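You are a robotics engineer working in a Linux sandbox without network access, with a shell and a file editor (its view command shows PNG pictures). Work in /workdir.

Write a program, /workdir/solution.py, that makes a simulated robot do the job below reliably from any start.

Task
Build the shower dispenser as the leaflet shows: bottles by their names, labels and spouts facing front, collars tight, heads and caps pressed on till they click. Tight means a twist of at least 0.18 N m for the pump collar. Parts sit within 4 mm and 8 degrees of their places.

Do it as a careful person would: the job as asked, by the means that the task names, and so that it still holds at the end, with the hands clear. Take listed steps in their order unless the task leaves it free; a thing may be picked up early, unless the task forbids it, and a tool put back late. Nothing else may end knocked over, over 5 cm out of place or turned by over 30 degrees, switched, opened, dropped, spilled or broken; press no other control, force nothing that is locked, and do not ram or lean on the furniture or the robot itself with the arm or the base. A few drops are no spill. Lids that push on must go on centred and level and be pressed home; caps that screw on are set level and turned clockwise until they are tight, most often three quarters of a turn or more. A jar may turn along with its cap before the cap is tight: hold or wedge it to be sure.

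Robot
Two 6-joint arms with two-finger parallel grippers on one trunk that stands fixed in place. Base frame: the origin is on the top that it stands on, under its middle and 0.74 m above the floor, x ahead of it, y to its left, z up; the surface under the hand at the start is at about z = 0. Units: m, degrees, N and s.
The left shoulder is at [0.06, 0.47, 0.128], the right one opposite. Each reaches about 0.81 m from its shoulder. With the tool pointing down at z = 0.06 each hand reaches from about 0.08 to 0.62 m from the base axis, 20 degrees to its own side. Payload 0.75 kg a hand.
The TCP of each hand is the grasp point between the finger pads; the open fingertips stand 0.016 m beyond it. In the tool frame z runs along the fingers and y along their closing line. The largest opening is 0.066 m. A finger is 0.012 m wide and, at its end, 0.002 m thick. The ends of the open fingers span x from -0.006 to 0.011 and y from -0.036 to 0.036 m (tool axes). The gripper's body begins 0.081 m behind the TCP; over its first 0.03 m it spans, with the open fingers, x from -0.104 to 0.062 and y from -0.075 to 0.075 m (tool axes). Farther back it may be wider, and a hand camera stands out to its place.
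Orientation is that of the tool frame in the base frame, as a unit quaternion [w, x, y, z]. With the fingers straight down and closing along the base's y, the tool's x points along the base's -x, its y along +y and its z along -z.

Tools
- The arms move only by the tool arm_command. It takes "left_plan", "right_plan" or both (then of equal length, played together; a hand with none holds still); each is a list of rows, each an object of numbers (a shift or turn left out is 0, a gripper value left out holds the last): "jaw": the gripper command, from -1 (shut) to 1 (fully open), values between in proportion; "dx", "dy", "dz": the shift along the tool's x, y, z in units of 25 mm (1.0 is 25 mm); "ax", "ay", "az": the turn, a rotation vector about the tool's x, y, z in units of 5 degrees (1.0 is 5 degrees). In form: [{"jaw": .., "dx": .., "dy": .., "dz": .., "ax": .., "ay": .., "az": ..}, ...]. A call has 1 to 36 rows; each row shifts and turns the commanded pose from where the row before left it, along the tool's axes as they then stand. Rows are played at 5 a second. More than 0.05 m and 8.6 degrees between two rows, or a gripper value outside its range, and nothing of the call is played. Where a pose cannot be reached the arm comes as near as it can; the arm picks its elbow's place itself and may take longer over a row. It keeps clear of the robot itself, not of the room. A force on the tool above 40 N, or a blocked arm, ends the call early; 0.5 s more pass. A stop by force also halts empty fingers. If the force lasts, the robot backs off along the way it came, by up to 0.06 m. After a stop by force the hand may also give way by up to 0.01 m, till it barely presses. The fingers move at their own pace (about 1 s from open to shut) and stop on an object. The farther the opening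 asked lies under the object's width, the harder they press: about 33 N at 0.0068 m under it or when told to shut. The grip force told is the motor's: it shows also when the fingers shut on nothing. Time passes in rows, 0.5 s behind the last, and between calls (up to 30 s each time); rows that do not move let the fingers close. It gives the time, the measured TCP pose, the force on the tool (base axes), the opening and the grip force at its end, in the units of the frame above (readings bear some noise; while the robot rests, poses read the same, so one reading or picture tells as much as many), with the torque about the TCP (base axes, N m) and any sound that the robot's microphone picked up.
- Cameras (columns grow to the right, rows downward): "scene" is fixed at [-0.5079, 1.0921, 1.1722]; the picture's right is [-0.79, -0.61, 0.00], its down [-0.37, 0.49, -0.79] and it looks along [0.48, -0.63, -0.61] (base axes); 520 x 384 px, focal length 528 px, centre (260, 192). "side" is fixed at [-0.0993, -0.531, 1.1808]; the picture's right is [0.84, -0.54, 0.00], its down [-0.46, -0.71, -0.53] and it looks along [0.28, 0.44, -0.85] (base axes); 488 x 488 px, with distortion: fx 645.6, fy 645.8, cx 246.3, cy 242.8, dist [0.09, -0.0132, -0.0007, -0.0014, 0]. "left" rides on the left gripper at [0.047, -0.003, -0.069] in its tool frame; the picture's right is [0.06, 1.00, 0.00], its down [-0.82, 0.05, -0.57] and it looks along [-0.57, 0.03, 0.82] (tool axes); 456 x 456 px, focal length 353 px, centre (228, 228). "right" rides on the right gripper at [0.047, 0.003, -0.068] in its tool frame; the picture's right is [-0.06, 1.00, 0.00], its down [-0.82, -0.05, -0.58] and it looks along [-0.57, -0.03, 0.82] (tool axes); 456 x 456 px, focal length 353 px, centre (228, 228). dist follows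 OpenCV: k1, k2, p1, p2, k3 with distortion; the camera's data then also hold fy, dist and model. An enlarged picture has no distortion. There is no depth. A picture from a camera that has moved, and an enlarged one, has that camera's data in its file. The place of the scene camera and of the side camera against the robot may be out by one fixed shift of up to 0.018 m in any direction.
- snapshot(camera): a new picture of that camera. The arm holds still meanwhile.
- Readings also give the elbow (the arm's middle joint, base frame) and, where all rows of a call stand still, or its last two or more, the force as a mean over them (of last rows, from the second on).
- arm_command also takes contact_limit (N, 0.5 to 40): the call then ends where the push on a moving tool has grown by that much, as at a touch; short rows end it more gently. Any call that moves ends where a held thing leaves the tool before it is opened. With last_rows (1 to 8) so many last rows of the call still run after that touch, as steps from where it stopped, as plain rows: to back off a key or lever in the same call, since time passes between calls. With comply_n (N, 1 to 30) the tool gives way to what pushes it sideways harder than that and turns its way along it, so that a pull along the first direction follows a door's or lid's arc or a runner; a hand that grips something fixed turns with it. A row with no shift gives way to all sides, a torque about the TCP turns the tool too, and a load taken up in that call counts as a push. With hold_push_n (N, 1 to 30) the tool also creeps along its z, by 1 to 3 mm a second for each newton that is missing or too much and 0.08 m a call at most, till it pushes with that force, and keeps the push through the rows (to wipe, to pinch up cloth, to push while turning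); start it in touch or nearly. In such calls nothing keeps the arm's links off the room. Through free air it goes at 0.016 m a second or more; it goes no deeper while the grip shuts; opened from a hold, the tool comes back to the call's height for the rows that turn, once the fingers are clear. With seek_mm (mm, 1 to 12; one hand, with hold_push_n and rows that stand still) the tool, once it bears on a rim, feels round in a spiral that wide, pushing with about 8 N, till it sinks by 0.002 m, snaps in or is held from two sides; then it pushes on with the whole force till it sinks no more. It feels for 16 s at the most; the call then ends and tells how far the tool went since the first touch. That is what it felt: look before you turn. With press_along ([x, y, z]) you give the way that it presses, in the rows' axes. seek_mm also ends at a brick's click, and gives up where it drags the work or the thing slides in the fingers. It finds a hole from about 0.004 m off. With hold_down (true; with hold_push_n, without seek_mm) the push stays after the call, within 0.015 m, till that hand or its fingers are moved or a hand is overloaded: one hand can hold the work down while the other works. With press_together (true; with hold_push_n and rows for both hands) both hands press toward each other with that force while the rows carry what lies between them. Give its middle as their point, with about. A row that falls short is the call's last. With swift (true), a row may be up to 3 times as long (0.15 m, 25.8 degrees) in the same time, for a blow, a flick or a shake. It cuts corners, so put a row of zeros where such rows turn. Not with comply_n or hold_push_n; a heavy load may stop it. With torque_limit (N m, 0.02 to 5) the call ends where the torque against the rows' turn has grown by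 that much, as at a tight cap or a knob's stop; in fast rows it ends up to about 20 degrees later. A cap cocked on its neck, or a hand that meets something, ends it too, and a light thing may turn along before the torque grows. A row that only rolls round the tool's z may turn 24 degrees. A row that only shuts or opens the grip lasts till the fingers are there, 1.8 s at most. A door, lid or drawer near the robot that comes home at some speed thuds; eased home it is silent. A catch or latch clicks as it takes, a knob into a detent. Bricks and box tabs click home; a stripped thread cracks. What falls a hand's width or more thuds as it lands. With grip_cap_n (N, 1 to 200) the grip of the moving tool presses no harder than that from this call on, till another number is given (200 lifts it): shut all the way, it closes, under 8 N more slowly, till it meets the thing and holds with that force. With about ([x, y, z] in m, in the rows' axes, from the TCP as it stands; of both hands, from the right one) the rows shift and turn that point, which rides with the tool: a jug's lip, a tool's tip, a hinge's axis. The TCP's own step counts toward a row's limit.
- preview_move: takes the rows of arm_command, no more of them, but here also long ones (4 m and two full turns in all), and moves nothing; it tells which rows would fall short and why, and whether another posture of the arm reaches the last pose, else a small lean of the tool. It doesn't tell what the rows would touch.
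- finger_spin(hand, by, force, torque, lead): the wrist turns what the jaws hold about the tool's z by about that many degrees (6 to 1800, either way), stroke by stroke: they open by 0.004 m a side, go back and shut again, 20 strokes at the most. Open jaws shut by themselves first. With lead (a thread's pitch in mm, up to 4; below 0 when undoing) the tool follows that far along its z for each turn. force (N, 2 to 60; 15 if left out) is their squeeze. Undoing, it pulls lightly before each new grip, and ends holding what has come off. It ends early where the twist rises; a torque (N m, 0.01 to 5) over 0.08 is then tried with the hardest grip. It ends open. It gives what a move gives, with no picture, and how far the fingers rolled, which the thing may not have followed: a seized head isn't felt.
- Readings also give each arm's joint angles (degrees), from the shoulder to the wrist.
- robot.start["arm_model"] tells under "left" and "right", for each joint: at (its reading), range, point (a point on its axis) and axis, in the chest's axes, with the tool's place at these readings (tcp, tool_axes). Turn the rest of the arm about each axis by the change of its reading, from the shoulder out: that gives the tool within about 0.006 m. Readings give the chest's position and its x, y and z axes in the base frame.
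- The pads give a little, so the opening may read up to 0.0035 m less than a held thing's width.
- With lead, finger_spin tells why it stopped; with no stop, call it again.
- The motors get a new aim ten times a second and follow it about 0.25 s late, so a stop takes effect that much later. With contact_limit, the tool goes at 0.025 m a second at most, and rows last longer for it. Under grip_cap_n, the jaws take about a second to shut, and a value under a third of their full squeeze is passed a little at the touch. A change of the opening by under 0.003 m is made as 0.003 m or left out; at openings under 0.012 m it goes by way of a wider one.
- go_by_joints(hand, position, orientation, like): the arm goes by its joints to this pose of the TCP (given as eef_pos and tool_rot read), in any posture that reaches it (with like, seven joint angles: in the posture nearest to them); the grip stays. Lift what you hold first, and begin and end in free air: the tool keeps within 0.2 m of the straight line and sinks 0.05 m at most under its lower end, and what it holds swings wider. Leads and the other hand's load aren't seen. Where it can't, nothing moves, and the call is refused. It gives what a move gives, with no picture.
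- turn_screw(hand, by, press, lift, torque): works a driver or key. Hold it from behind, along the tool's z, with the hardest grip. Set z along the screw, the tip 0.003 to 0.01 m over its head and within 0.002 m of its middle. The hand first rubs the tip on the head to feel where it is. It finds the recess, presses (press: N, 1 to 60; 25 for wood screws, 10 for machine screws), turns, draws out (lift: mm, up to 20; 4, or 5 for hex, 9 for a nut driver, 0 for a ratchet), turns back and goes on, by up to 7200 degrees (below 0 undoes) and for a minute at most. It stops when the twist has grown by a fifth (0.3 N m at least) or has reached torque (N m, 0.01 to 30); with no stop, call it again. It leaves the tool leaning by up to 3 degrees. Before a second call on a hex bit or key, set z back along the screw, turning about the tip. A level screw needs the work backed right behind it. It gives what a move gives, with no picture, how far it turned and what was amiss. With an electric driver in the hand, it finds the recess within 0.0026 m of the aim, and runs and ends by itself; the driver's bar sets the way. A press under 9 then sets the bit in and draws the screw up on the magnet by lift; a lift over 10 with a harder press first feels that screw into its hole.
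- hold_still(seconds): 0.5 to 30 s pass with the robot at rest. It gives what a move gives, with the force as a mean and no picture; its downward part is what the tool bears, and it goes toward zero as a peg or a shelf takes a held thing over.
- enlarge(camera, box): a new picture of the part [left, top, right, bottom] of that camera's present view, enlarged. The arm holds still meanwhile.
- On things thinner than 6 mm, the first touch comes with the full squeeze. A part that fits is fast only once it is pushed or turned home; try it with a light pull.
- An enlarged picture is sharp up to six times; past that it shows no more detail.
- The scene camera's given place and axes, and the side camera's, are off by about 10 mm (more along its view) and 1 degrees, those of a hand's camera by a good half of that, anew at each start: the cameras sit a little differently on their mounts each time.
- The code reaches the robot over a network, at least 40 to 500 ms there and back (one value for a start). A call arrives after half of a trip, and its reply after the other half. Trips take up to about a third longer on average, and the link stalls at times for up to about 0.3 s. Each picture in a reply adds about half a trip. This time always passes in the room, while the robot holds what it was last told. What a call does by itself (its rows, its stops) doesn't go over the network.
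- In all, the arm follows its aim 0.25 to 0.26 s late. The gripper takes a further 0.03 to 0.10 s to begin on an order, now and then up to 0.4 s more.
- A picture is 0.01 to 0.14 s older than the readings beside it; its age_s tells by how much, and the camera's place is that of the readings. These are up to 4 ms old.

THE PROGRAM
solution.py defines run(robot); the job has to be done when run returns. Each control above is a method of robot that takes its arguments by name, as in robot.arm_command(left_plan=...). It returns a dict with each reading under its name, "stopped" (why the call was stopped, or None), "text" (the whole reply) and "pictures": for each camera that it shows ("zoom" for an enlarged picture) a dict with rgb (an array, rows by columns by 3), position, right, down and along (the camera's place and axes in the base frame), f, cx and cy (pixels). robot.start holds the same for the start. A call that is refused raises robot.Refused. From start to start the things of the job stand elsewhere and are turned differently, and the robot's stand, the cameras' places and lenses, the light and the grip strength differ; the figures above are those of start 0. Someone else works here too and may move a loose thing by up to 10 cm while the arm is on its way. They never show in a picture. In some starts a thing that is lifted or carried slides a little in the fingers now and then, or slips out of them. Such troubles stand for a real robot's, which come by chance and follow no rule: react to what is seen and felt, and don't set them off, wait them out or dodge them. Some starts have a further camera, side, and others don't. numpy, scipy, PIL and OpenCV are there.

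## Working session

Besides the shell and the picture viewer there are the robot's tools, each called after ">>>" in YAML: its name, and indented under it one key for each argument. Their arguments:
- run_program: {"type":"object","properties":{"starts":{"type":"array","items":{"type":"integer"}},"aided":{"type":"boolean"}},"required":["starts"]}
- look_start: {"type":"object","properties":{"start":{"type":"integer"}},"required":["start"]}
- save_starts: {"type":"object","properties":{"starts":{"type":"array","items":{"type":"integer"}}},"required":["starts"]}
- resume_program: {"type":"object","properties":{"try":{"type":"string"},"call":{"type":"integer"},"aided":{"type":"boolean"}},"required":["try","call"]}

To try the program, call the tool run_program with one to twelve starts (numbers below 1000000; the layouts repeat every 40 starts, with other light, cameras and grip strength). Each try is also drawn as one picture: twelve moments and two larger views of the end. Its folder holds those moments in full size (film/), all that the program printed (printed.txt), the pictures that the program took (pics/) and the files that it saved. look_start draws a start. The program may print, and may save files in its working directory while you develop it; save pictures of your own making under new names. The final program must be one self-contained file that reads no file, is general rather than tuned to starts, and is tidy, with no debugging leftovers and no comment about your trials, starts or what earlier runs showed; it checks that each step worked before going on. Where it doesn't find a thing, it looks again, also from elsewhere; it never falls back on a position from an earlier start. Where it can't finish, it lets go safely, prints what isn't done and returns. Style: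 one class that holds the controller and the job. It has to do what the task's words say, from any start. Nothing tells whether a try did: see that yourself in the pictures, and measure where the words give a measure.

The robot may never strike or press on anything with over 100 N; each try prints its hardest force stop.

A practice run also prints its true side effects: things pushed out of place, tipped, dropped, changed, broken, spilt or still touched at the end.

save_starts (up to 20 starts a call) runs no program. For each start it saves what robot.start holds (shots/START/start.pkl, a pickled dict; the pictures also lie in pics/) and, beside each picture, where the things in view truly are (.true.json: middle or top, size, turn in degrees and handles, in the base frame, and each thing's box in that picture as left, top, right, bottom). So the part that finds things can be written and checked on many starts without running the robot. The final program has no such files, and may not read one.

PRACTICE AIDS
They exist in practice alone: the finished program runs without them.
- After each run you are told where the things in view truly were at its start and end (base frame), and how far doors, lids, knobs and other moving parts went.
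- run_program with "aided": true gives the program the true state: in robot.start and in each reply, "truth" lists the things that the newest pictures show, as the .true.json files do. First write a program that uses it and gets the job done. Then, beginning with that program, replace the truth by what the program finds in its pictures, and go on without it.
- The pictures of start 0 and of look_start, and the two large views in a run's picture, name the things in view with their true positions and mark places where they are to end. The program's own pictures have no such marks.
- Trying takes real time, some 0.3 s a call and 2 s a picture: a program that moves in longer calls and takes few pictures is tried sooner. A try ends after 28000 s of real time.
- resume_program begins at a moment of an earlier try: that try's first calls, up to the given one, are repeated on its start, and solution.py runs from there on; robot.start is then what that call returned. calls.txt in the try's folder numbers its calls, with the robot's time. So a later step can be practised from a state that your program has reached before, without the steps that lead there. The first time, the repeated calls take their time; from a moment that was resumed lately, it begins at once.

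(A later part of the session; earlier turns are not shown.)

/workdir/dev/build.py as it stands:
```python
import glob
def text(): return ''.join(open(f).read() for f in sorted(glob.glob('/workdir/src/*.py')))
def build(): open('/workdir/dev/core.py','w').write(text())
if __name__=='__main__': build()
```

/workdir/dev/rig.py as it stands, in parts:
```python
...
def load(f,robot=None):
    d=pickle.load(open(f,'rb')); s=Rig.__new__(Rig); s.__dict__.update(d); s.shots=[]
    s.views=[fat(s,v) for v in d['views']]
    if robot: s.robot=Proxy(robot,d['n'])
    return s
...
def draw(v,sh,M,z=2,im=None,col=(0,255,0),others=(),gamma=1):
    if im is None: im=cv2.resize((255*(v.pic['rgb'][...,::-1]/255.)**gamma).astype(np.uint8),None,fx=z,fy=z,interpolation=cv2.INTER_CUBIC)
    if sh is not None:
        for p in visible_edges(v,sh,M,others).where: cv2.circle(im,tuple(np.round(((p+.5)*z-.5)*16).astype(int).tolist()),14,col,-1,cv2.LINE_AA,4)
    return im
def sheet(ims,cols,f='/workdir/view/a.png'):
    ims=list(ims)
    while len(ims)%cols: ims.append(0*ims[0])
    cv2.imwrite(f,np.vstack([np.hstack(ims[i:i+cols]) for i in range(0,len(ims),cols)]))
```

>>> run_program:
  starts: [0,3,4,5,6,9,10,11,12,13,14,15]
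  aided: true

```text
start 0: the program ran to its end; ended at 111 s after 63 calls; force stops 0; side effects: none; picture: runs/012_start0/film.png
truly, at the start (base frame, m): lock bar middle [0.311, 0.341, 0.004], turned -95.0 degrees; drip grid middle [0.186, 0.314, 0.007], turned -82.0 degrees; shampoo dispenser bottle middle [0.391, 0.299, 0.056], turned 84.0 degrees; soap pump middle [0.478, -0.16, 0.074], turned -100.0 degrees; conditioner dispenser bottle middle [0.422, 0.369, 0.056], turned 12.0 degrees; soap pump middle [0.469, -0.21, 0.074], turned -100.0 degrees; shower gel dispenser bottle middle [0.393, 0.166, 0.056], turned -171.0 degrees; soap pump middle [0.46, -0.259, 0.074], turned -100.0 degrees; pump collar middle [0.313, -0.155, 0.008], turned -59.0 degrees; pump head middle [0.244, -0.125, 0.009], turned -80.0 degrees; pump collar middle [0.376, -0.187, 0.008], turned -70.0 degrees; pump head middle [0.107, -0.215, 0.009], turned -121.0 degrees; pump collar middle [0.336, -0.307, 0.008], turned -54.0 degrees; pump head middle [0.203, -0.206, 0.009], turned -59.0 degrees; lock cap middle [0.147, 0.095, 0.008], turned -50.0 degrees; lock cap middle [0.157, -0.034, 0.008], turned -61.0 degrees
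truly, at the end (base frame, m): lock bar middle [0.311, 0.341, 0.004], turned -95.0 degrees; drip grid middle [0.186, 0.314, 0.007], turned -82.0 degrees; shampoo dispenser bottle middle [0.391, 0.299, 0.056], turned 84.0 degrees; soap pump middle [0.478, -0.16, 0.074], turned -100.0 degrees; conditioner dispenser bottle middle [0.422, 0.369, 0.056], turned 12.0 degrees; soap pump middle [0.469, -0.21, 0.074], turned -100.0 degrees; shower gel dispenser bottle middle [0.393, 0.166, 0.056], turned -171.0 degrees; soap pump middle [0.46, -0.259, 0.074], turned -100.0 degrees; pump collar middle [0.313, -0.155, 0.008], turned -59.0 degrees; pump head middle [0.244, -0.125, 0.009], turned -80.0 degrees; pump collar middle [0.376, -0.187, 0.008], turned -70.0 degrees; pump head middle [0.107, -0.215, 0.009], turned -121.0 degrees; pump collar middle [0.336, -0.307, 0.008], turned -54.0 degrees; pump head middle [0.203, -0.206, 0.009], turned -59.0 degrees; lock cap middle [0.147, 0.095, 0.008], turned -50.0 degrees; lock cap middle [0.157, -0.034, 0.008], turned -61.0 degrees
left [0.72 0.8  0.75 0.82 0.72 0.54 0.73] [0.8 1.3 0.7 0.8 0.7 1.8 1.5]
left [0.   1.   0.68 0.4  0.84 0.71 0.8  0.74 0.82 0.71 0.54 0.72] [1.  1.2 1.  1.6 1.1 0.8 0.8 2.1 1.6]
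right [0.76 0.87 0.82 0.82 0.67 0.51 0.81] [1.3 1.5 1.5 0.4 1.  1.5 1.2]
right [0.   0.   0.72 0.82 0.79 0.76 0.87 0.82 0.82 0.68 0.64 0.81] [1.  1.3 1.9 1.5 1.9 0.8 1.4 1.6 3.5 1.7]
CHECKPOINT cal call 63 t 110.8
[0.3034 0.0491 0.003 ] [array([ 0.0053, -0.0003,  0.001 ]), array([-0.0053,  0.0003, -0.0001])]

start 3: the program ran to its end; ended at 133 s after 63 calls; force stops 0; side effects: none; picture: runs/012_start3/film.png
truly, at the start (base frame, m): lock bar middle [0.185, 0.219, 0.004], turned -8.0 degrees; drip grid middle [0.487, 0.148, 0.007], turned -109.0 degrees; shampoo dispenser bottle middle [0.362, 0.223, 0.056], turned 77.0 degrees; soap pump middle [0.477, -0.136, 0.074], turned -89.0 degrees; conditioner dispenser bottle middle [0.295, 0.356, 0.056], turned -41.0 degrees; soap pump middle [0.477, -0.186, 0.074], turned -89.0 degrees; shower gel dispenser bottle middle [0.395, 0.131, 0.056], turned -55.0 degrees; soap pump middle [0.478, -0.236, 0.074], turned -89.0 degrees; pump collar middle [0.38, -0.192, 0.008], turned -105.0 degrees; pump head middle [0.105, -0.091, 0.009], turned -97.0 degrees; pump collar middle [0.296, -0.244, 0.008], turned -96.0 degrees; pump head middle [0.183, -0.194, 0.009], turned -46.0 degrees; pump collar middle [0.374, -0.342, 0.008], turned -121.0 degrees; pump head middle [0.296, -0.353, 0.009], turned -87.0 degrees; lock cap middle [0.189, 0.055, 0.008], turned 82.0 degrees; lock cap middle [0.245, -0.172, 0.008], turned 82.0 degrees
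truly, at the end (base frame, m): lock bar middle [0.185, 0.219, 0.004], turned -8.0 degrees; drip grid middle [0.487, 0.148, 0.007], turned -109.0 degrees; shampoo dispenser bottle middle [0.362, 0.223, 0.056], turned 77.0 degrees; soap pump middle [0.477, -0.136, 0.074], turned -89.0 degrees; conditioner dispenser bottle middle [0.295, 0.356, 0.056], turned -41.0 degrees; soap pump middle [0.477, -0.186, 0.074], turned -89.0 degrees; shower gel dispenser bottle middle [0.395, 0.131, 0.056], turned -55.0 degrees; soap pump middle [0.478, -0.236, 0.074], turned -89.0 degrees; pump collar middle [0.38, -0.192, 0.008], turned -105.0 degrees; pump head middle [0.105, -0.091, 0.009], turned -97.0 degrees; pump collar middle [0.296, -0.244, 0.008], turned -96.0 degrees; pump head middle [0.183, -0.194, 0.009], turned -46.0 degrees; pump collar middle [0.374, -0.342, 0.008], turned -121.0 degrees; pump head middle [0.296, -0.353, 0.009], turned -87.0 degrees; lock cap middle [0.189, 0.055, 0.008], turned 82.0 degrees; lock cap middle [0.245, -0.172, 0.008], turned 82.0 degrees
left [0.83 0.88 0.79 0.9  0.77 0.68 0.83] [0.7 1.7 0.8 0.7 0.7 1.4 1.1 0.8]
left [0.   0.   0.79 0.   0.86 0.82 0.87 0.77 0.9  0.77 0.66 0.84] [1.1 1.2 1.8 1.9 0.7 0.9 0.7 1.6 1.1 0.8]
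right [0.87 0.95 0.85 0.91 0.75 0.67 0.85] [0.8 0.6 1.4 0.8 0.4 0.5 1.4 0.9]
right [0.   0.   0.86 0.   0.78 0.87 0.95 0.84 0.91 0.75 0.67 0.84] [0.9 0.8 1.5 1.  1.4 0.7 0.6 0.7 1.5 0.7]
CHECKPOINT cal call 63 t 132.8
[0.2949 0.0009 0.003 ] [array([-0.0012,  0.0004, -0.0004]), array([ 0.0012, -0.0004, -0.0009])]

start 4: the program ran to its end; ended at 110 s after 63 calls; force stops 0; side effects: none; picture: runs/012_start4/film.png
truly, at the start (base frame, m): lock bar middle [0.261, 0.381, 0.004], turned -92.0 degrees; drip grid middle [0.005, 0.242, 0.007], turned -161.0 degrees; shampoo dispenser bottle middle [0.347, 0.355, 0.056], turned -101.0 degrees; soap pump middle [0.421, -0.157, 0.074], turned -117.0 degrees; conditioner dispenser bottle middle [0.349, 0.451, 0.056], turned -115.0 degrees; soap pump middle [0.398, -0.202, 0.074], turned -117.0 degrees; shower gel dispenser bottle middle [0.349, 0.171, 0.056], turned -32.0 degrees; soap pump middle [0.375, -0.246, 0.074], turned -117.0 degrees; pump collar middle [0.334, -0.062, 0.008], turned -26.0 degrees; pump head middle [0.091, 0.034, 0.009], turned 28.0 degrees; pump collar middle [0.265, -0.152, 0.008], turned -108.0 degrees; pump head middle [0.186, -0.147, 0.009], turned -148.0 degrees; pump collar middle [0.275, -0.228, 0.008], turned -83.0 degrees; pump head middle [0.059, -0.143, 0.009], turned -63.0 degrees; lock cap middle [0.087, 0.116, 0.008], turned -57.0 degrees; lock cap middle [0.139, -0.078, 0.008], turned 60.0 degrees
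truly, at the end (base frame, m): lock bar middle [0.261, 0.381, 0.004], turned -92.0 degrees; drip grid middle [0.005, 0.242, 0.007], turned -161.0 degrees; shampoo dispenser bottle middle [0.347, 0.355, 0.056], turned -101.0 degrees; soap pump middle [0.421, -0.157, 0.074], turned -117.0 degrees; conditioner dispenser bottle middle [0.349, 0.451, 0.056], turned -115.0 degrees; soap pump middle [0.398, -0.202, 0.074], turned -117.0 degrees; shower gel dispenser bottle middle [0.349, 0.171, 0.056], turned -32.0 degrees; soap pump middle [0.375, -0.246, 0.074], turned -117.0 degrees; pump collar middle [0.334, -0.062, 0.008], turned -26.0 degrees; pump head middle [0.091, 0.034, 0.009], turned 28.0 degrees; pump collar middle [0.265, -0.152, 0.008], turned -108.0 degrees; pump head middle [0.186, -0.147, 0.009], turned -148.0 degrees; pump collar middle [0.275, -0.228, 0.008], turned -83.0 degrees; pump head middle [0.059, -0.143, 0.009], turned -63.0 degrees; lock cap middle [0.087, 0.116, 0.008], turned -57.0 degrees; lock cap middle [0.139, -0.078, 0.008], turned 60.0 degrees
left [0.91 0.92 0.8  0.91 0.79 0.71 0.85] [0.9 0.8 1.1 0.9 0.8 1.4 0.6 0.7]
left [0.   0.97 0.85 0.86 0.89 0.9  0.92 0.8  0.9  0.79 0.71 0.85] [1.1 1.4 1.2 0.8 1.  1.  0.9 1.6 0.6 0.7]
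right [0.87 0.94 0.84 0.93 0.82 0.71 0.79] [0.7 1.  1.1 0.8 1.3 1.2 1.1 0.9]
right [0.   0.   0.86 0.88 0.84 0.86 0.94 0.84 0.93 0.82 0.7  0.79] [0.8 0.6 1.  1.  1.1 0.9 1.4 1.1 1.2 0.8]
CHECKPOINT cal call 63 t 109.9
[0.2473 0.1002 0.003 ] [array([0.0002, 0.0012, 0.0002]), array([-0.0002, -0.0012,  0.0001])]

start 5: the program ran to its end; ended at 115 s after 63 calls; force stops 0; side effects: none; picture: runs/012_start5/film.png
truly, at the start (base frame, m): lock bar middle [0.21, 0.441, 0.004], turned -74.0 degrees; drip grid middle [0.134, 0.238, 0.007], turned -166.0 degrees; shampoo dispenser bottle middle [0.548, 0.259, 0.056], turned 73.0 degrees; soap pump middle [0.413, -0.1, 0.074], turned -60.0 degrees; conditioner dispenser bottle middle [0.411, 0.336, 0.056], turned -178.0 degrees; soap pump middle [0.438, -0.144, 0.074], turned -60.0 degrees; shower gel dispenser bottle middle [0.435, 0.19, 0.056], turned -162.0 degrees; soap pump middle [0.462, -0.187, 0.074], turned -60.0 degrees; pump collar middle [0.285, -0.119, 0.008], turned -81.0 degrees; pump head middle [0.179, -0.093, 0.009], turned -67.0 degrees; pump collar middle [0.321, -0.229, 0.008], turned -107.0 degrees; pump head middle [0.18, -0.172, 0.009], turned -60.0 degrees; pump collar middle [0.302, -0.294, 0.008], turned -80.0 degrees; pump head middle [0.15, -0.27, 0.009], turned -97.0 degrees; lock cap middle [0.129, 0.159, 0.008], turned 23.0 degrees; lock cap middle [0.176, 0.043, 0.008], turned 150.0 degrees
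truly, at the end (base frame, m): lock bar middle [0.21, 0.441, 0.004], turned -74.0 degrees; drip grid middle [0.134, 0.238, 0.007], turned -166.0 degrees; shampoo dispenser bottle middle [0.548, 0.259, 0.056], turned 73.0 degrees; soap pump middle [0.413, -0.1, 0.074], turned -60.0 degrees; conditioner dispenser bottle middle [0.411, 0.336, 0.056], turned -178.0 degrees; soap pump middle [0.438, -0.144, 0.074], turned -60.0 degrees; shower gel dispenser bottle middle [0.435, 0.19, 0.056], turned -162.0 degrees; soap pump middle [0.462, -0.187, 0.074], turned -60.0 degrees; pump collar middle [0.285, -0.119, 0.008], turned -81.0 degrees; pump head middle [0.179, -0.093, 0.009], turned -67.0 degrees; pump collar middle [0.321, -0.229, 0.008], turned -107.0 degrees; pump head middle [0.18, -0.172, 0.009], turned -60.0 degrees; pump collar middle [0.302, -0.294, 0.008], turned -80.0 degrees; pump head middle [0.15, -0.27, 0.009], turned -97.0 degrees; lock cap middle [0.129, 0.159, 0.008], turned 23.0 degrees; lock cap middle [0.176, 0.043, 0.008], turned 150.0 degrees
left [0.82 0.91 0.81 0.87 0.76 0.66 0.84] [1.7 1.3 1.3 2.  1.2 1.4 2.7 0.9]
left [0.   0.86 0.8  0.   0.83 0.81 0.91 0.82 0.87 0.76 0.66 0.83] [1.3 1.4 1.7 1.4 2.2 1.1 2.  2.9 1.2]
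right [0.85 0.9  0.81 0.91 0.82 0.75 0.89] [0.9 0.9 1.1 0.2 0.8 0.8 1.2 0.9]
right [0.   0.   0.84 0.79 0.81 0.85 0.9  0.81 0.91 0.82 0.75 0.88] [0.9 0.9 0.4 1.  1.2 0.2 0.9 0.8 1.1 0.9]
CHECKPOINT cal call 63 t 114.7
[0.303  0.0491 0.003 ] [array([-0.0066,  0.0007,  0.0002]), array([ 0.0066, -0.0007,  0.0014])]

start 6: the program ran to its end; ended at 106 s after 63 calls; force stops 0; side effects: none; picture: runs/012_start6/film.png
truly, at the start (base frame, m): lock bar middle [0.393, 0.443, 0.004], turned 1.0 degrees; drip grid middle [0.153, 0.288, 0.007], turned -25.0 degrees; shampoo dispenser bottle middle [0.334, 0.151, 0.056], turned 90.0 degrees; soap pump middle [0.411, -0.326, 0.074], turned -92.0 degrees; conditioner dispenser bottle middle [0.338, 0.275, 0.056], turned -73.0 degrees; soap pump middle [0.409, -0.375, 0.074], turned -92.0 degrees; shower gel dispenser bottle middle [0.387, 0.041, 0.056], turned -2.0 degrees; soap pump middle [0.408, -0.425, 0.074], turned -92.0 degrees; pump collar middle [0.392, -0.137, 0.008], turned -100.0 degrees; pump head middle [0.187, -0.239, 0.009], turned 117.0 degrees; pump collar middle [0.295, -0.324, 0.008], turned -103.0 degrees; pump head middle [0.173, -0.342, 0.009], turned -83.0 degrees; pump collar middle [0.287, -0.414, 0.008], turned 100.0 degrees; pump head middle [0.098, -0.347, 0.009], turned -50.0 degrees; lock cap middle [0.18, -0.082, 0.008], turned -128.0 degrees; lock cap middle [0.134, -0.182, 0.008], turned 30.0 degrees
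truly, at the end (base frame, m): lock bar middle [0.393, 0.443, 0.004], turned 1.0 degrees; drip grid middle [0.153, 0.288, 0.007], turned -25.0 degrees; shampoo dispenser bottle middle [0.334, 0.151, 0.056], turned 90.0 degrees; soap pump middle [0.411, -0.326, 0.074], turned -92.0 degrees; conditioner dispenser bottle middle [0.338, 0.275, 0.056], turned -73.0 degrees; soap pump middle [0.409, -0.375, 0.074], turned -92.0 degrees; shower gel dispenser bottle middle [0.387, 0.041, 0.056], turned -2.0 degrees; soap pump middle [0.408, -0.425, 0.074], turned -92.0 degrees; pump collar middle [0.392, -0.137, 0.008], turned -100.0 degrees; pump head middle [0.187, -0.239, 0.009], turned 117.0 degrees; pump collar middle [0.295, -0.324, 0.008], turned -103.0 degrees; pump head middle [0.173, -0.342, 0.009], turned -83.0 degrees; pump collar middle [0.287, -0.414, 0.008], turned 100.0 degrees; pump head middle [0.098, -0.347, 0.009], turned -50.0 degrees; lock cap middle [0.18, -0.082, 0.008], turned -128.0 degrees; lock cap middle [0.134, -0.182, 0.008], turned 30.0 degrees
left [0.85 0.94 0.8  0.88 0.78 0.66 0.9 ] [0.6 0.9 0.9 0.9 0.9 1.3 2.1 1. ]
left [0.   0.   0.84 0.   0.84 0.85 0.94 0.8  0.87 0.77 0.66 0.9 ] [0.7 1.1 1.6 1.3 0.8 0.9 1.  1.4 2.2 1.3]
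right [0.78 0.88 0.74 0.81 0.72 0.61 0.76] [0.6 0.8 0.8 0.6 0.8 1.2 2.1 1.1]
right [0.   0.94 0.76 0.   0.85 0.78 0.89 0.74 0.81 0.72 0.6  0.75] [0.8 1.6 0.8 0.8 0.7 0.8 1.2 2.2 1. ]
CHECKPOINT cal call 63 t 106.2
[ 0.3038 -0.0491  0.003 ] [array([-0.0023,  0.    , -0.0009]), array([ 0.0023, -0.    ,  0.0002])]

start 9: the program ran to its end; ended at 109 s after 63 calls; force stops 0; side effects: none; picture: runs/012_start9/film.png
truly, at the start (base frame, m): lock bar middle [0.464, 0.321, 0.004], turned -95.0 degrees; drip grid middle [0.244, 0.269, 0.007], turned 49.0 degrees; shampoo dispenser bottle middle [0.365, 0.311, 0.056], turned 21.0 degrees; soap pump middle [0.42, -0.273, 0.074], turned -97.0 degrees; conditioner dispenser bottle middle [0.378, 0.474, 0.056], turned -52.0 degrees; soap pump middle [0.414, -0.323, 0.074], turned -97.0 degrees; shower gel dispenser bottle middle [0.455, 0.11, 0.056], turned -81.0 degrees; soap pump middle [0.408, -0.372, 0.074], turned -97.0 degrees; pump collar middle [0.168, -0.09, 0.008], turned -134.0 degrees; pump head middle [0.142, -0.164, 0.009], turned 120.0 degrees; pump collar middle [0.297, -0.17, 0.008], turned -53.0 degrees; pump head middle [0.214, -0.227, 0.009], turned -85.0 degrees; pump collar middle [0.297, -0.294, 0.008], turned -85.0 degrees; pump head middle [0.302, -0.228, 0.009], turned -96.0 degrees; lock cap middle [0.153, -0.003, 0.008], turned -28.0 degrees; lock cap middle [0.192, -0.041, 0.008], turned -97.0 degrees
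truly, at the end (base frame, m): lock bar middle [0.464, 0.321, 0.004], turned -95.0 degrees; drip grid middle [0.244, 0.269, 0.007], turned 49.0 degrees; shampoo dispenser bottle middle [0.365, 0.311, 0.056], turned 21.0 degrees; soap pump middle [0.42, -0.273, 0.074], turned -97.0 degrees; conditioner dispenser bottle middle [0.378, 0.474, 0.056], turned -52.0 degrees; soap pump middle [0.414, -0.323, 0.074], turned -97.0 degrees; shower gel dispenser bottle middle [0.455, 0.11, 0.056], turned -81.0 degrees; soap pump middle [0.408, -0.372, 0.074], turned -97.0 degrees; pump collar middle [0.168, -0.09, 0.008], turned -134.0 degrees; pump head middle [0.142, -0.164, 0.009], turned 120.0 degrees; pump collar middle [0.297, -0.17, 0.008], turned -53.0 degrees; pump head middle [0.214, -0.227, 0.009], turned -85.0 degrees; pump collar middle [0.297, -0.294, 0.008], turned -85.0 degrees; pump head middle [0.302, -0.228, 0.009], turned -96.0 degrees; lock cap middle [0.153, -0.003, 0.008], turned -28.0 degrees; lock cap middle [0.192, -0.041, 0.008], turned -97.0 degrees
left [0.85 0.91 0.82 0.87 0.76 0.81 0.92] [0.8 0.8 0.5 1.2 1.  0.3 1.3 0.9]
left [0.   0.   0.85 0.81 0.8  0.85 0.91 0.83 0.87 0.75 0.81 0.92] [1.1 0.9 2.2 1.1 0.8 1.2 0.6 0.7 2.  1.3]
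right [0.85 0.9  0.84 0.86 0.74 0.56 0.74] [0.8 0.9 0.8 0.7 0.6 1.  2.1 1.1]
right [0.   0.   0.8  0.77 0.8  0.84 0.9  0.84 0.86 0.73 0.54 0.74] [0.7 1.1 0.8 0.9 0.9 0.8 0.9 1.  2. ]
CHECKPOINT cal call 63 t 109.0
[0.2979 0.0022 0.003 ] [array([-0.0013,  0.0006, -0.0004]), array([ 0.0013, -0.0006, -0.0005])]

start 10: the program ran to its end; ended at 127 s after 63 calls; force stops 0; side effects: none; picture: runs/012_start10/film.png
truly, at the start (base frame, m): lock bar middle [0.313, 0.382, 0.004], turned -94.0 degrees; drip grid middle [0.159, 0.215, 0.007], turned 107.0 degrees; shampoo dispenser bottle middle [0.423, 0.269, 0.056], turned -52.0 degrees; soap pump middle [0.411, -0.345, 0.074], turned -97.0 degrees; conditioner dispenser bottle middle [0.508, 0.269, 0.056], turned 46.0 degrees; soap pump middle [0.405, -0.395, 0.074], turned -97.0 degrees; shower gel dispenser bottle middle [0.425, 0.113, 0.056], turned -70.0 degrees; soap pump middle [0.399, -0.444, 0.074], turned -97.0 degrees; pump collar middle [0.384, -0.184, 0.008], turned -57.0 degrees; pump head middle [0.336, -0.251, 0.009], turned -64.0 degrees; pump collar middle [0.414, -0.268, 0.008], turned -62.0 degrees; pump head middle [0.184, -0.226, 0.009], turned 127.0 degrees; pump collar middle [0.313, -0.379, 0.008], turned -119.0 degrees; pump head middle [0.215, -0.403, 0.009], turned -79.0 degrees; lock cap middle [0.11, -0.026, 0.008], turned 152.0 degrees; lock cap middle [0.134, -0.072, 0.008], turned -69.0 degrees
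truly, at the end (base frame, m): lock bar middle [0.313, 0.382, 0.004], turned -94.0 degrees; drip grid middle [0.159, 0.215, 0.007], turned 107.0 degrees; shampoo dispenser bottle middle [0.423, 0.269, 0.056], turned -52.0 degrees; soap pump middle [0.411, -0.345, 0.074], turned -97.0 degrees; conditioner dispenser bottle middle [0.508, 0.269, 0.056], turned 46.0 degrees; soap pump middle [0.405, -0.395, 0.074], turned -97.0 degrees; shower gel dispenser bottle middle [0.425, 0.113, 0.056], turned -70.0 degrees; soap pump middle [0.399, -0.444, 0.074], turned -97.0 degrees; pump collar middle [0.384, -0.184, 0.008], turned -57.0 degrees; pump head middle [0.336, -0.251, 0.009], turned -64.0 degrees; pump collar middle [0.414, -0.268, 0.008], turned -62.0 degrees; pump head middle [0.184, -0.226, 0.009], turned 127.0 degrees; pump collar middle [0.313, -0.379, 0.008], turned -119.0 degrees; pump head middle [0.215, -0.403, 0.009], turned -79.0 degrees; lock cap middle [0.11, -0.026, 0.008], turned 152.0 degrees; lock cap middle [0.134, -0.072, 0.008], turned -69.0 degrees
left [0.84 0.92 0.8  0.89 0.77 0.71 0.9 ] [1.  1.1 1.9 1.5 0.6 0.9 1.4 1. ]
left [0.   0.   0.82 0.82 0.84 0.84 0.92 0.8  0.89 0.77 0.71 0.89] [0.6 1.6 2.6 1.7 2.1 1.5 1.7 1.2 1.8 1.2]
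right [0.8  0.86 0.76 0.84 0.7  0.59 0.8 ] [2.  1.2 2.4 1.4 1.3 0.7 1.3 1.3]
right [0.   0.91 0.73 1.   0.86 0.8  0.86 0.76 0.83 0.69 0.59 0.79] [1.7 1.2 1.7 1.5 2.6 1.6 1.7 1.  1.3 1.5]
CHECKPOINT cal call 63 t 127.1
[ 0.3037 -0.0498  0.003 ] [array([0.    , 0.0021, 0.0003]), array([-0.0001, -0.0021, -0.0017])]

start 11: the program ran to its end; ended at 110 s after 63 calls; force stops 0; side effects: none; picture: runs/012_start11/film.png
truly, at the start (base frame, m): lock bar middle [0.186, 0.247, 0.004], turned -84.0 degrees; drip grid middle [-0.011, 0.256, 0.007], turned -55.0 degrees; shampoo dispenser bottle middle [0.287, 0.253, 0.056], turned -11.0 degrees; soap pump middle [0.333, -0.243, 0.074], turned -91.0 degrees; conditioner dispenser bottle middle [0.399, 0.367, 0.056], turned 46.0 degrees; soap pump middle [0.332, -0.293, 0.074], turned -91.0 degrees; shower gel dispenser bottle middle [0.327, -0.013, 0.056], turned 171.0 degrees; soap pump middle [0.331, -0.343, 0.074], turned -91.0 degrees; pump collar middle [0.243, -0.262, 0.008], turned -99.0 degrees; pump head middle [0.164, -0.254, 0.009], turned 25.0 degrees; pump collar middle [0.199, -0.328, 0.008], turned -113.0 degrees; pump head middle [0.029, -0.231, 0.009], turned 43.0 degrees; pump collar middle [0.241, -0.388, 0.008], turned -64.0 degrees; lock cap middle [0.083, 0.014, 0.008], turned 19.0 degrees; glass cleaner trigger middle [0.535, 0.553, 0.225], turned to -0.0 degrees (shut 0.0, open 20.0); pump stand middle [0.332, -0.293, 0.054], turned -91.0 degrees
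truly, at the end (base frame, m): lock bar middle [0.186, 0.247, 0.004], turned -84.0 degrees; drip grid middle [-0.011, 0.256, 0.007], turned -55.0 degrees; shampoo dispenser bottle middle [0.287, 0.253, 0.056], turned -11.0 degrees; soap pump middle [0.333, -0.243, 0.074], turned -91.0 degrees; conditioner dispenser bottle middle [0.399, 0.367, 0.056], turned 46.0 degrees; soap pump middle [0.332, -0.293, 0.074], turned -91.0 degrees; shower gel dispenser bottle middle [0.327, -0.013, 0.056], turned 171.0 degrees; soap pump middle [0.331, -0.343, 0.074], turned -91.0 degrees; pump collar middle [0.243, -0.262, 0.008], turned -99.0 degrees; pump head middle [0.164, -0.254, 0.009], turned 25.0 degrees; pump collar middle [0.199, -0.328, 0.008], turned -113.0 degrees; pump head middle [0.029, -0.231, 0.009], turned 43.0 degrees; pump collar middle [0.241, -0.388, 0.008], turned -64.0 degrees; lock cap middle [0.083, 0.014, 0.008], turned 19.0 degrees; pump stand middle [0.332, -0.293, 0.054], turned -91.0 degrees; glass cleaner trigger middle [0.535, 0.553, 0.225], turned to -0.0 degrees (shut 0.0, open 20.0)
truly, parts that move: glass cleaner trigger turns from 0 (shut) to 20 (open) degrees: -0 at the start, -0 to -0 on the way, -0 at the end
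left [0.83 0.86 0.81 0.85 0.75 0.64 0.82] [1.  0.9 0.8 1.  0.5 1.4 1.1 0.7]
left [0.   0.   0.79 0.74 0.83 0.86 0.86 0.8  0.85 0.75 0.64 0.82] [1.1 2.1 2.2 1.2 1.5 1.1 1.1 1.  1.7 1.3 1.2]
right [0.79 0.89 0.82 0.89 0.74 0.65 0.73] [1.1 0.6 0.9 0.7 0.4 0.9 0.8 1. ]
right [0.   0.88 0.8  0.8  0.79 0.86 0.88 0.82 0.89 0.73 0.65 0.73] [1.5 1.  1.3 0.5 0.7 0.9 0.9 0.4 1.1 1.  1. ]
CHECKPOINT cal call 63 t 110.0
[ 0.2009 -0.0477  0.003 ] [array([-0.0007,  0.0002, -0.0012]), array([ 0.0007, -0.0002, -0.0013])]

start 12: the program ran to its end; ended at 120 s after 63 calls; force stops 0; side effects: none; picture: runs/012_start12/film.png
truly, at the start (base frame, m): lock bar middle [0.284, 0.343, 0.004], turned 77.0 degrees; drip grid middle [0.119, 0.244, 0.007], turned -92.0 degrees; shampoo dispenser bottle middle [0.359, 0.159, 0.056], turned -115.0 degrees; soap pump middle [0.427, -0.284, 0.074], turned -96.0 degrees; conditioner dispenser bottle middle [0.393, 0.316, 0.056], turned 124.0 degrees; soap pump middle [0.422, -0.333, 0.074], turned -96.0 degrees; shower gel dispenser bottle middle [0.413, 0.053, 0.056], turned -81.0 degrees; soap pump middle [0.417, -0.383, 0.074], turned -96.0 degrees; pump collar middle [0.333, -0.225, 0.008], turned -106.0 degrees; pump head middle [0.186, -0.216, 0.009], turned 137.0 degrees; pump collar middle [0.309, -0.317, 0.008], turned -80.0 degrees; pump head middle [0.103, -0.216, 0.009], turned 79.0 degrees; pump collar middle [0.296, -0.375, 0.008], turned -157.0 degrees; pump head middle [0.298, -0.427, 0.009], turned -101.0 degrees; lock cap middle [0.199, 0.042, 0.008], turned 2.0 degrees; lock cap middle [0.096, -0.075, 0.008], turned 96.0 degrees
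truly, at the end (base frame, m): lock bar middle [0.284, 0.343, 0.004], turned 77.0 degrees; drip grid middle [0.119, 0.244, 0.007], turned -92.0 degrees; shampoo dispenser bottle middle [0.359, 0.159, 0.056], turned -115.0 degrees; soap pump middle [0.427, -0.284, 0.074], turned -96.0 degrees; conditioner dispenser bottle middle [0.393, 0.316, 0.056], turned 124.0 degrees; soap pump middle [0.422, -0.333, 0.074], turned -96.0 degrees; shower gel dispenser bottle middle [0.413, 0.053, 0.056], turned -81.0 degrees; soap pump middle [0.417, -0.383, 0.074], turned -96.0 degrees; pump collar middle [0.333, -0.225, 0.008], turned -106.0 degrees; pump head middle [0.186, -0.216, 0.009], turned 137.0 degrees; pump collar middle [0.309, -0.317, 0.008], turned -80.0 degrees; pump head middle [0.103, -0.216, 0.009], turned 79.0 degrees; pump collar middle [0.296, -0.375, 0.008], turned -157.0 degrees; pump head middle [0.298, -0.427, 0.009], turned -101.0 degrees; lock cap middle [0.199, 0.042, 0.008], turned 2.0 degrees; lock cap middle [0.096, -0.075, 0.008], turned 96.0 degrees
left [0.84 0.84 0.82 0.88 0.79 0.79 0.92] [0.8 1.3 1.4 1.5 1.  1.  1.5 1.1]
left [0.   0.   0.81 0.83 0.84 0.82 0.85 0.82 0.88 0.79 0.79 0.93] [1.3 1.7 2.8 1.7 1.6 1.4 1.3 1.1 1.8 1.3]
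right [0.87 0.9  0.83 0.85 0.72 0.72 0.87] [1.3 0.5 1.2 0.6 0.7 0.7 2.3 1.3]
right [0.   0.   0.8  0.77 0.8  0.86 0.9  0.83 0.84 0.71 0.73 0.86] [1.4 1.  1.1 0.5 1.3 0.6 0.8 0.9 2.3 1.3]
CHECKPOINT cal call 63 t 120.3
[ 0.2999 -0.0491  0.003 ] [array([ 0.0027, -0.0011,  0.    ]), array([-0.0027,  0.0011, -0.0006])]

start 13: the program ran to its end; ended at 119 s after 63 calls; force stops 0; side effects: none; picture: runs/012_start13/film.png
truly, at the start (base frame, m): lock bar middle [0.289, 0.268, 0.004], turned 84.0 degrees; drip grid middle [0.128, 0.296, 0.007], turned 20.0 degrees; shampoo dispenser bottle middle [0.468, 0.239, 0.056], turned 90.0 degrees; soap pump middle [0.416, -0.228, 0.074], turned -64.0 degrees; conditioner dispenser bottle middle [0.424, 0.318, 0.056], turned 104.0 degrees; soap pump middle [0.438, -0.273, 0.074], turned -64.0 degrees; shower gel dispenser bottle middle [0.466, 0.076, 0.056], turned -69.0 degrees; soap pump middle [0.46, -0.318, 0.074], turned -64.0 degrees; pump collar middle [0.42, -0.116, 0.008], turned -81.0 degrees; pump head middle [0.105, -0.082, 0.009], turned -106.0 degrees; pump collar middle [0.313, -0.226, 0.008], turned -84.0 degrees; pump head middle [0.179, -0.266, 0.009], turned 92.0 degrees; pump collar middle [0.312, -0.373, 0.008], turned -114.0 degrees; pump head middle [0.31, -0.3, 0.009], turned 123.0 degrees; lock cap middle [0.188, 0.075, 0.008], turned -93.0 degrees; lock cap middle [0.291, -0.169, 0.008], turned 122.0 degrees
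truly, at the end (base frame, m): lock bar middle [0.289, 0.268, 0.004], turned 84.0 degrees; drip grid middle [0.128, 0.296, 0.007], turned 20.0 degrees; shampoo dispenser bottle middle [0.468, 0.239, 0.056], turned 90.0 degrees; soap pump middle [0.416, -0.228, 0.074], turned -64.0 degrees; conditioner dispenser bottle middle [0.424, 0.318, 0.056], turned 104.0 degrees; soap pump middle [0.438, -0.273, 0.074], turned -64.0 degrees; shower gel dispenser bottle middle [0.466, 0.076, 0.056], turned -69.0 degrees; soap pump middle [0.46, -0.318, 0.074], turned -64.0 degrees; pump collar middle [0.42, -0.116, 0.008], turned -81.0 degrees; pump head middle [0.105, -0.082, 0.009], turned -106.0 degrees; pump collar middle [0.313, -0.226, 0.008], turned -84.0 degrees; pump head middle [0.179, -0.266, 0.009], turned 92.0 degrees; pump collar middle [0.312, -0.373, 0.008], turned -114.0 degrees; pump head middle [0.31, -0.3, 0.009], turned 123.0 degrees; lock cap middle [0.188, 0.075, 0.008], turned -93.0 degrees; lock cap middle [0.291, -0.169, 0.008], turned 122.0 degrees
left [0.84 0.91 0.8  0.87 0.77 0.68 0.87] [1.3 0.8 0.7 0.9 1.  1.1 2.3 1. ]
left [0.   0.   0.8  0.   0.89 0.83 0.91 0.79 0.87 0.76 0.68 0.86] [1.4 1.3 1.5 1.1 0.5 1.  0.8 1.3 2.4 1.4]
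right [0.85 0.9  0.81 0.85 0.75 0.73 0.9 ] [0.9 0.9 1.  1.1 0.9 1.9 2.6 0.9]
right [0.   0.   0.82 0.   0.86 0.85 0.9  0.81 0.85 0.75 0.72 0.9 ] [1.1 1.1 0.3 1.1 1.1 1.  0.8 2.  2.7 1. ]
CHECKPOINT cal call 63 t 118.6
[ 0.3082 -0.0009  0.003 ] [array([ 0.0031, -0.0008, -0.0021]), array([-0.0031,  0.0008, -0.0017])]

start 14: the program ran to its end; ended at 130 s after 63 calls; force stops 0; side effects: none; picture: runs/012_start14/film.png
truly, at the start (base frame, m): lock bar middle [0.024, 0.223, 0.004], turned 9.0 degrees; drip grid middle [0.337, 0.093, 0.007], turned 91.0 degrees; shampoo dispenser bottle middle [0.248, 0.231, 0.056], turned -103.0 degrees; soap pump middle [0.403, -0.232, 0.074], turned -101.0 degrees; conditioner dispenser bottle middle [0.33, 0.354, 0.056], turned -97.0 degrees; soap pump middle [0.393, -0.281, 0.074], turned -101.0 degrees; shower gel dispenser bottle middle [0.342, 0.245, 0.056], turned 92.0 degrees; soap pump middle [0.384, -0.33, 0.074], turned -101.0 degrees; pump collar middle [0.361, -0.123, 0.008], turned -120.0 degrees; pump head middle [0.209, -0.158, 0.009], turned -66.0 degrees; pump collar middle [0.252, -0.23, 0.008], turned -97.0 degrees; pump head middle [0.104, -0.158, 0.009], turned -86.0 degrees; pump collar middle [0.3, -0.304, 0.008], turned -66.0 degrees; pump head middle [0.168, -0.234, 0.009], turned -73.0 degrees; lock cap middle [0.131, 0.03, 0.008], turned -127.0 degrees; lock cap middle [0.115, -0.03, 0.008], turned 60.0 degrees
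truly, at the end (base frame, m): lock bar middle [0.024, 0.223, 0.004], turned 9.0 degrees; drip grid middle [0.337, 0.093, 0.007], turned 91.0 degrees; shampoo dispenser bottle middle [0.248, 0.231, 0.056], turned -103.0 degrees; soap pump middle [0.403, -0.232, 0.074], turned -101.0 degrees; conditioner dispenser bottle middle [0.33, 0.354, 0.056], turned -97.0 degrees; soap pump middle [0.393, -0.281, 0.074], turned -101.0 degrees; shower gel dispenser bottle middle [0.342, 0.245, 0.056], turned 92.0 degrees; soap pump middle [0.384, -0.33, 0.074], turned -101.0 degrees; pump collar middle [0.361, -0.123, 0.008], turned -120.0 degrees; pump head middle [0.209, -0.158, 0.009], turned -66.0 degrees; pump collar middle [0.252, -0.23, 0.008], turned -97.0 degrees; pump head middle [0.104, -0.158, 0.009], turned -86.0 degrees; pump collar middle [0.3, -0.304, 0.008], turned -66.0 degrees; pump head middle [0.168, -0.234, 0.009], turned -73.0 degrees; lock cap middle [0.131, 0.03, 0.008], turned -127.0 degrees; lock cap middle [0.115, -0.03, 0.008], turned 60.0 degrees
left [0.9  0.89 0.81 0.91 0.74 0.73 0.84] [1.3 1.  1.3 1.  0.9 1.7 1.9 0.7]
left [0.   0.   0.84 0.82 0.87 0.9  0.88 0.81 0.91 0.73 0.72 0.84] [1.1 1.2 1.9 1.1 1.5 1.  1.3 1.9 1.9 0.7]
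right [0.84 0.95 0.82 0.89 0.77 0.67 0.81] [1.9 1.  1.6 1.8 1.2 2.1 1.6 1.1]
right [0.   0.   0.8  0.83 0.86 0.84 0.95 0.82 0.88 0.77 0.67 0.81] [1.5 2.3 2.  2.  1.1 1.7 2.3 2.1 2.4 1.6 1.7]
CHECKPOINT cal call 63 t 130.3
[0.2476 0.0508 0.003 ] [array([-0.0024,  0.0009, -0.0014]), array([ 0.0024, -0.0009, -0.0013])]

start 15: the program ran to its end; ended at 132 s after 63 calls; force stops 0; side effects: none; picture: runs/012_start15/film.png
truly, at the start (base frame, m): lock bar middle [0.227, 0.318, 0.004], turned -90.0 degrees; drip grid middle [0.109, 0.224, 0.007], turned -91.0 degrees; shampoo dispenser bottle middle [0.376, 0.292, 0.056], turned -97.0 degrees; soap pump middle [0.419, -0.195, 0.074], turned -91.0 degrees; conditioner dispenser bottle middle [0.354, 0.398, 0.056], turned -90.0 degrees; soap pump middle [0.418, -0.245, 0.074], turned -91.0 degrees; shower gel dispenser bottle middle [0.308, 0.257, 0.056], turned -84.0 degrees; soap pump middle [0.417, -0.295, 0.074], turned -91.0 degrees; pump collar middle [0.377, -0.055, 0.008], turned -42.0 degrees; pump head middle [0.22, -0.185, 0.009], turned -86.0 degrees; pump collar middle [0.331, -0.28, 0.008], turned -56.0 degrees; pump head middle [0.129, -0.267, 0.009], turned -117.0 degrees; pump collar middle [0.258, -0.364, 0.008], turned -174.0 degrees; pump head middle [0.256, -0.258, 0.009], turned -79.0 degrees; lock cap middle [0.143, 0.091, 0.008], turned -2.0 degrees; lock cap middle [0.11, -0.005, 0.008], turned -85.0 degrees
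truly, at the end (base frame, m): lock bar middle [0.227, 0.318, 0.004], turned -90.0 degrees; drip grid middle [0.109, 0.224, 0.007], turned -91.0 degrees; shampoo dispenser bottle middle [0.376, 0.292, 0.056], turned -97.0 degrees; soap pump middle [0.419, -0.195, 0.074], turned -91.0 degrees; conditioner dispenser bottle middle [0.354, 0.398, 0.056], turned -90.0 degrees; soap pump middle [0.418, -0.245, 0.074], turned -91.0 degrees; shower gel dispenser bottle middle [0.308, 0.257, 0.056], turned -84.0 degrees; soap pump middle [0.417, -0.295, 0.074], turned -91.0 degrees; pump collar middle [0.377, -0.055, 0.008], turned -42.0 degrees; pump head middle [0.22, -0.185, 0.009], turned -86.0 degrees; pump collar middle [0.331, -0.28, 0.008], turned -56.0 degrees; pump head middle [0.129, -0.267, 0.009], turned -117.0 degrees; pump collar middle [0.258, -0.364, 0.008], turned -174.0 degrees; pump head middle [0.256, -0.258, 0.009], turned -79.0 degrees; lock cap middle [0.143, 0.091, 0.008], turned -2.0 degrees; lock cap middle [0.11, -0.005, 0.008], turned -85.0 degrees
left [0.76 0.87 0.76 0.8  0.45 0.53 0.72] [0.7 1.6 1.3 1.3 0.7 1.8]
left [0.   0.   0.69 0.82 0.79 0.76 0.87 0.76 0.8  0.71 0.52 0.72] [0.9 1.6 2.  1.6 1.6 1.1 1.4 2.2 2.6]
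right [0.86 0.88 0.81 0.84 0.74 0.54 0.86] [0.8 1.2 0.4 1.2 1.2 1.5 0.9]
right [0.   0.   0.8  0.74 0.85 0.86 0.88 0.8  0.84 0.73 0.72 0.85] [1.  2.2 2.1 1.4 2.9 0.6 1.6 1.4 2.4 5.  1.7]
CHECKPOINT cal call 63 t 131.4
[ 0.2553 -0.0019  0.003 ] [array([-0.0027, -0.0014,  0.002 ]), array([ 0.0027,  0.0014, -0.0004])]
```

```bash
cd /workdir/dev; python - <<'E'
from rig import *
j=load('../runs/012_start4/cal.ck'); V=j.views; print(len(V))
sheet([draw(V[i],None,None,z=1.33,gamma=.8) for i in(3,18,10,12,27,28)],3)
E
```

```text
30
```

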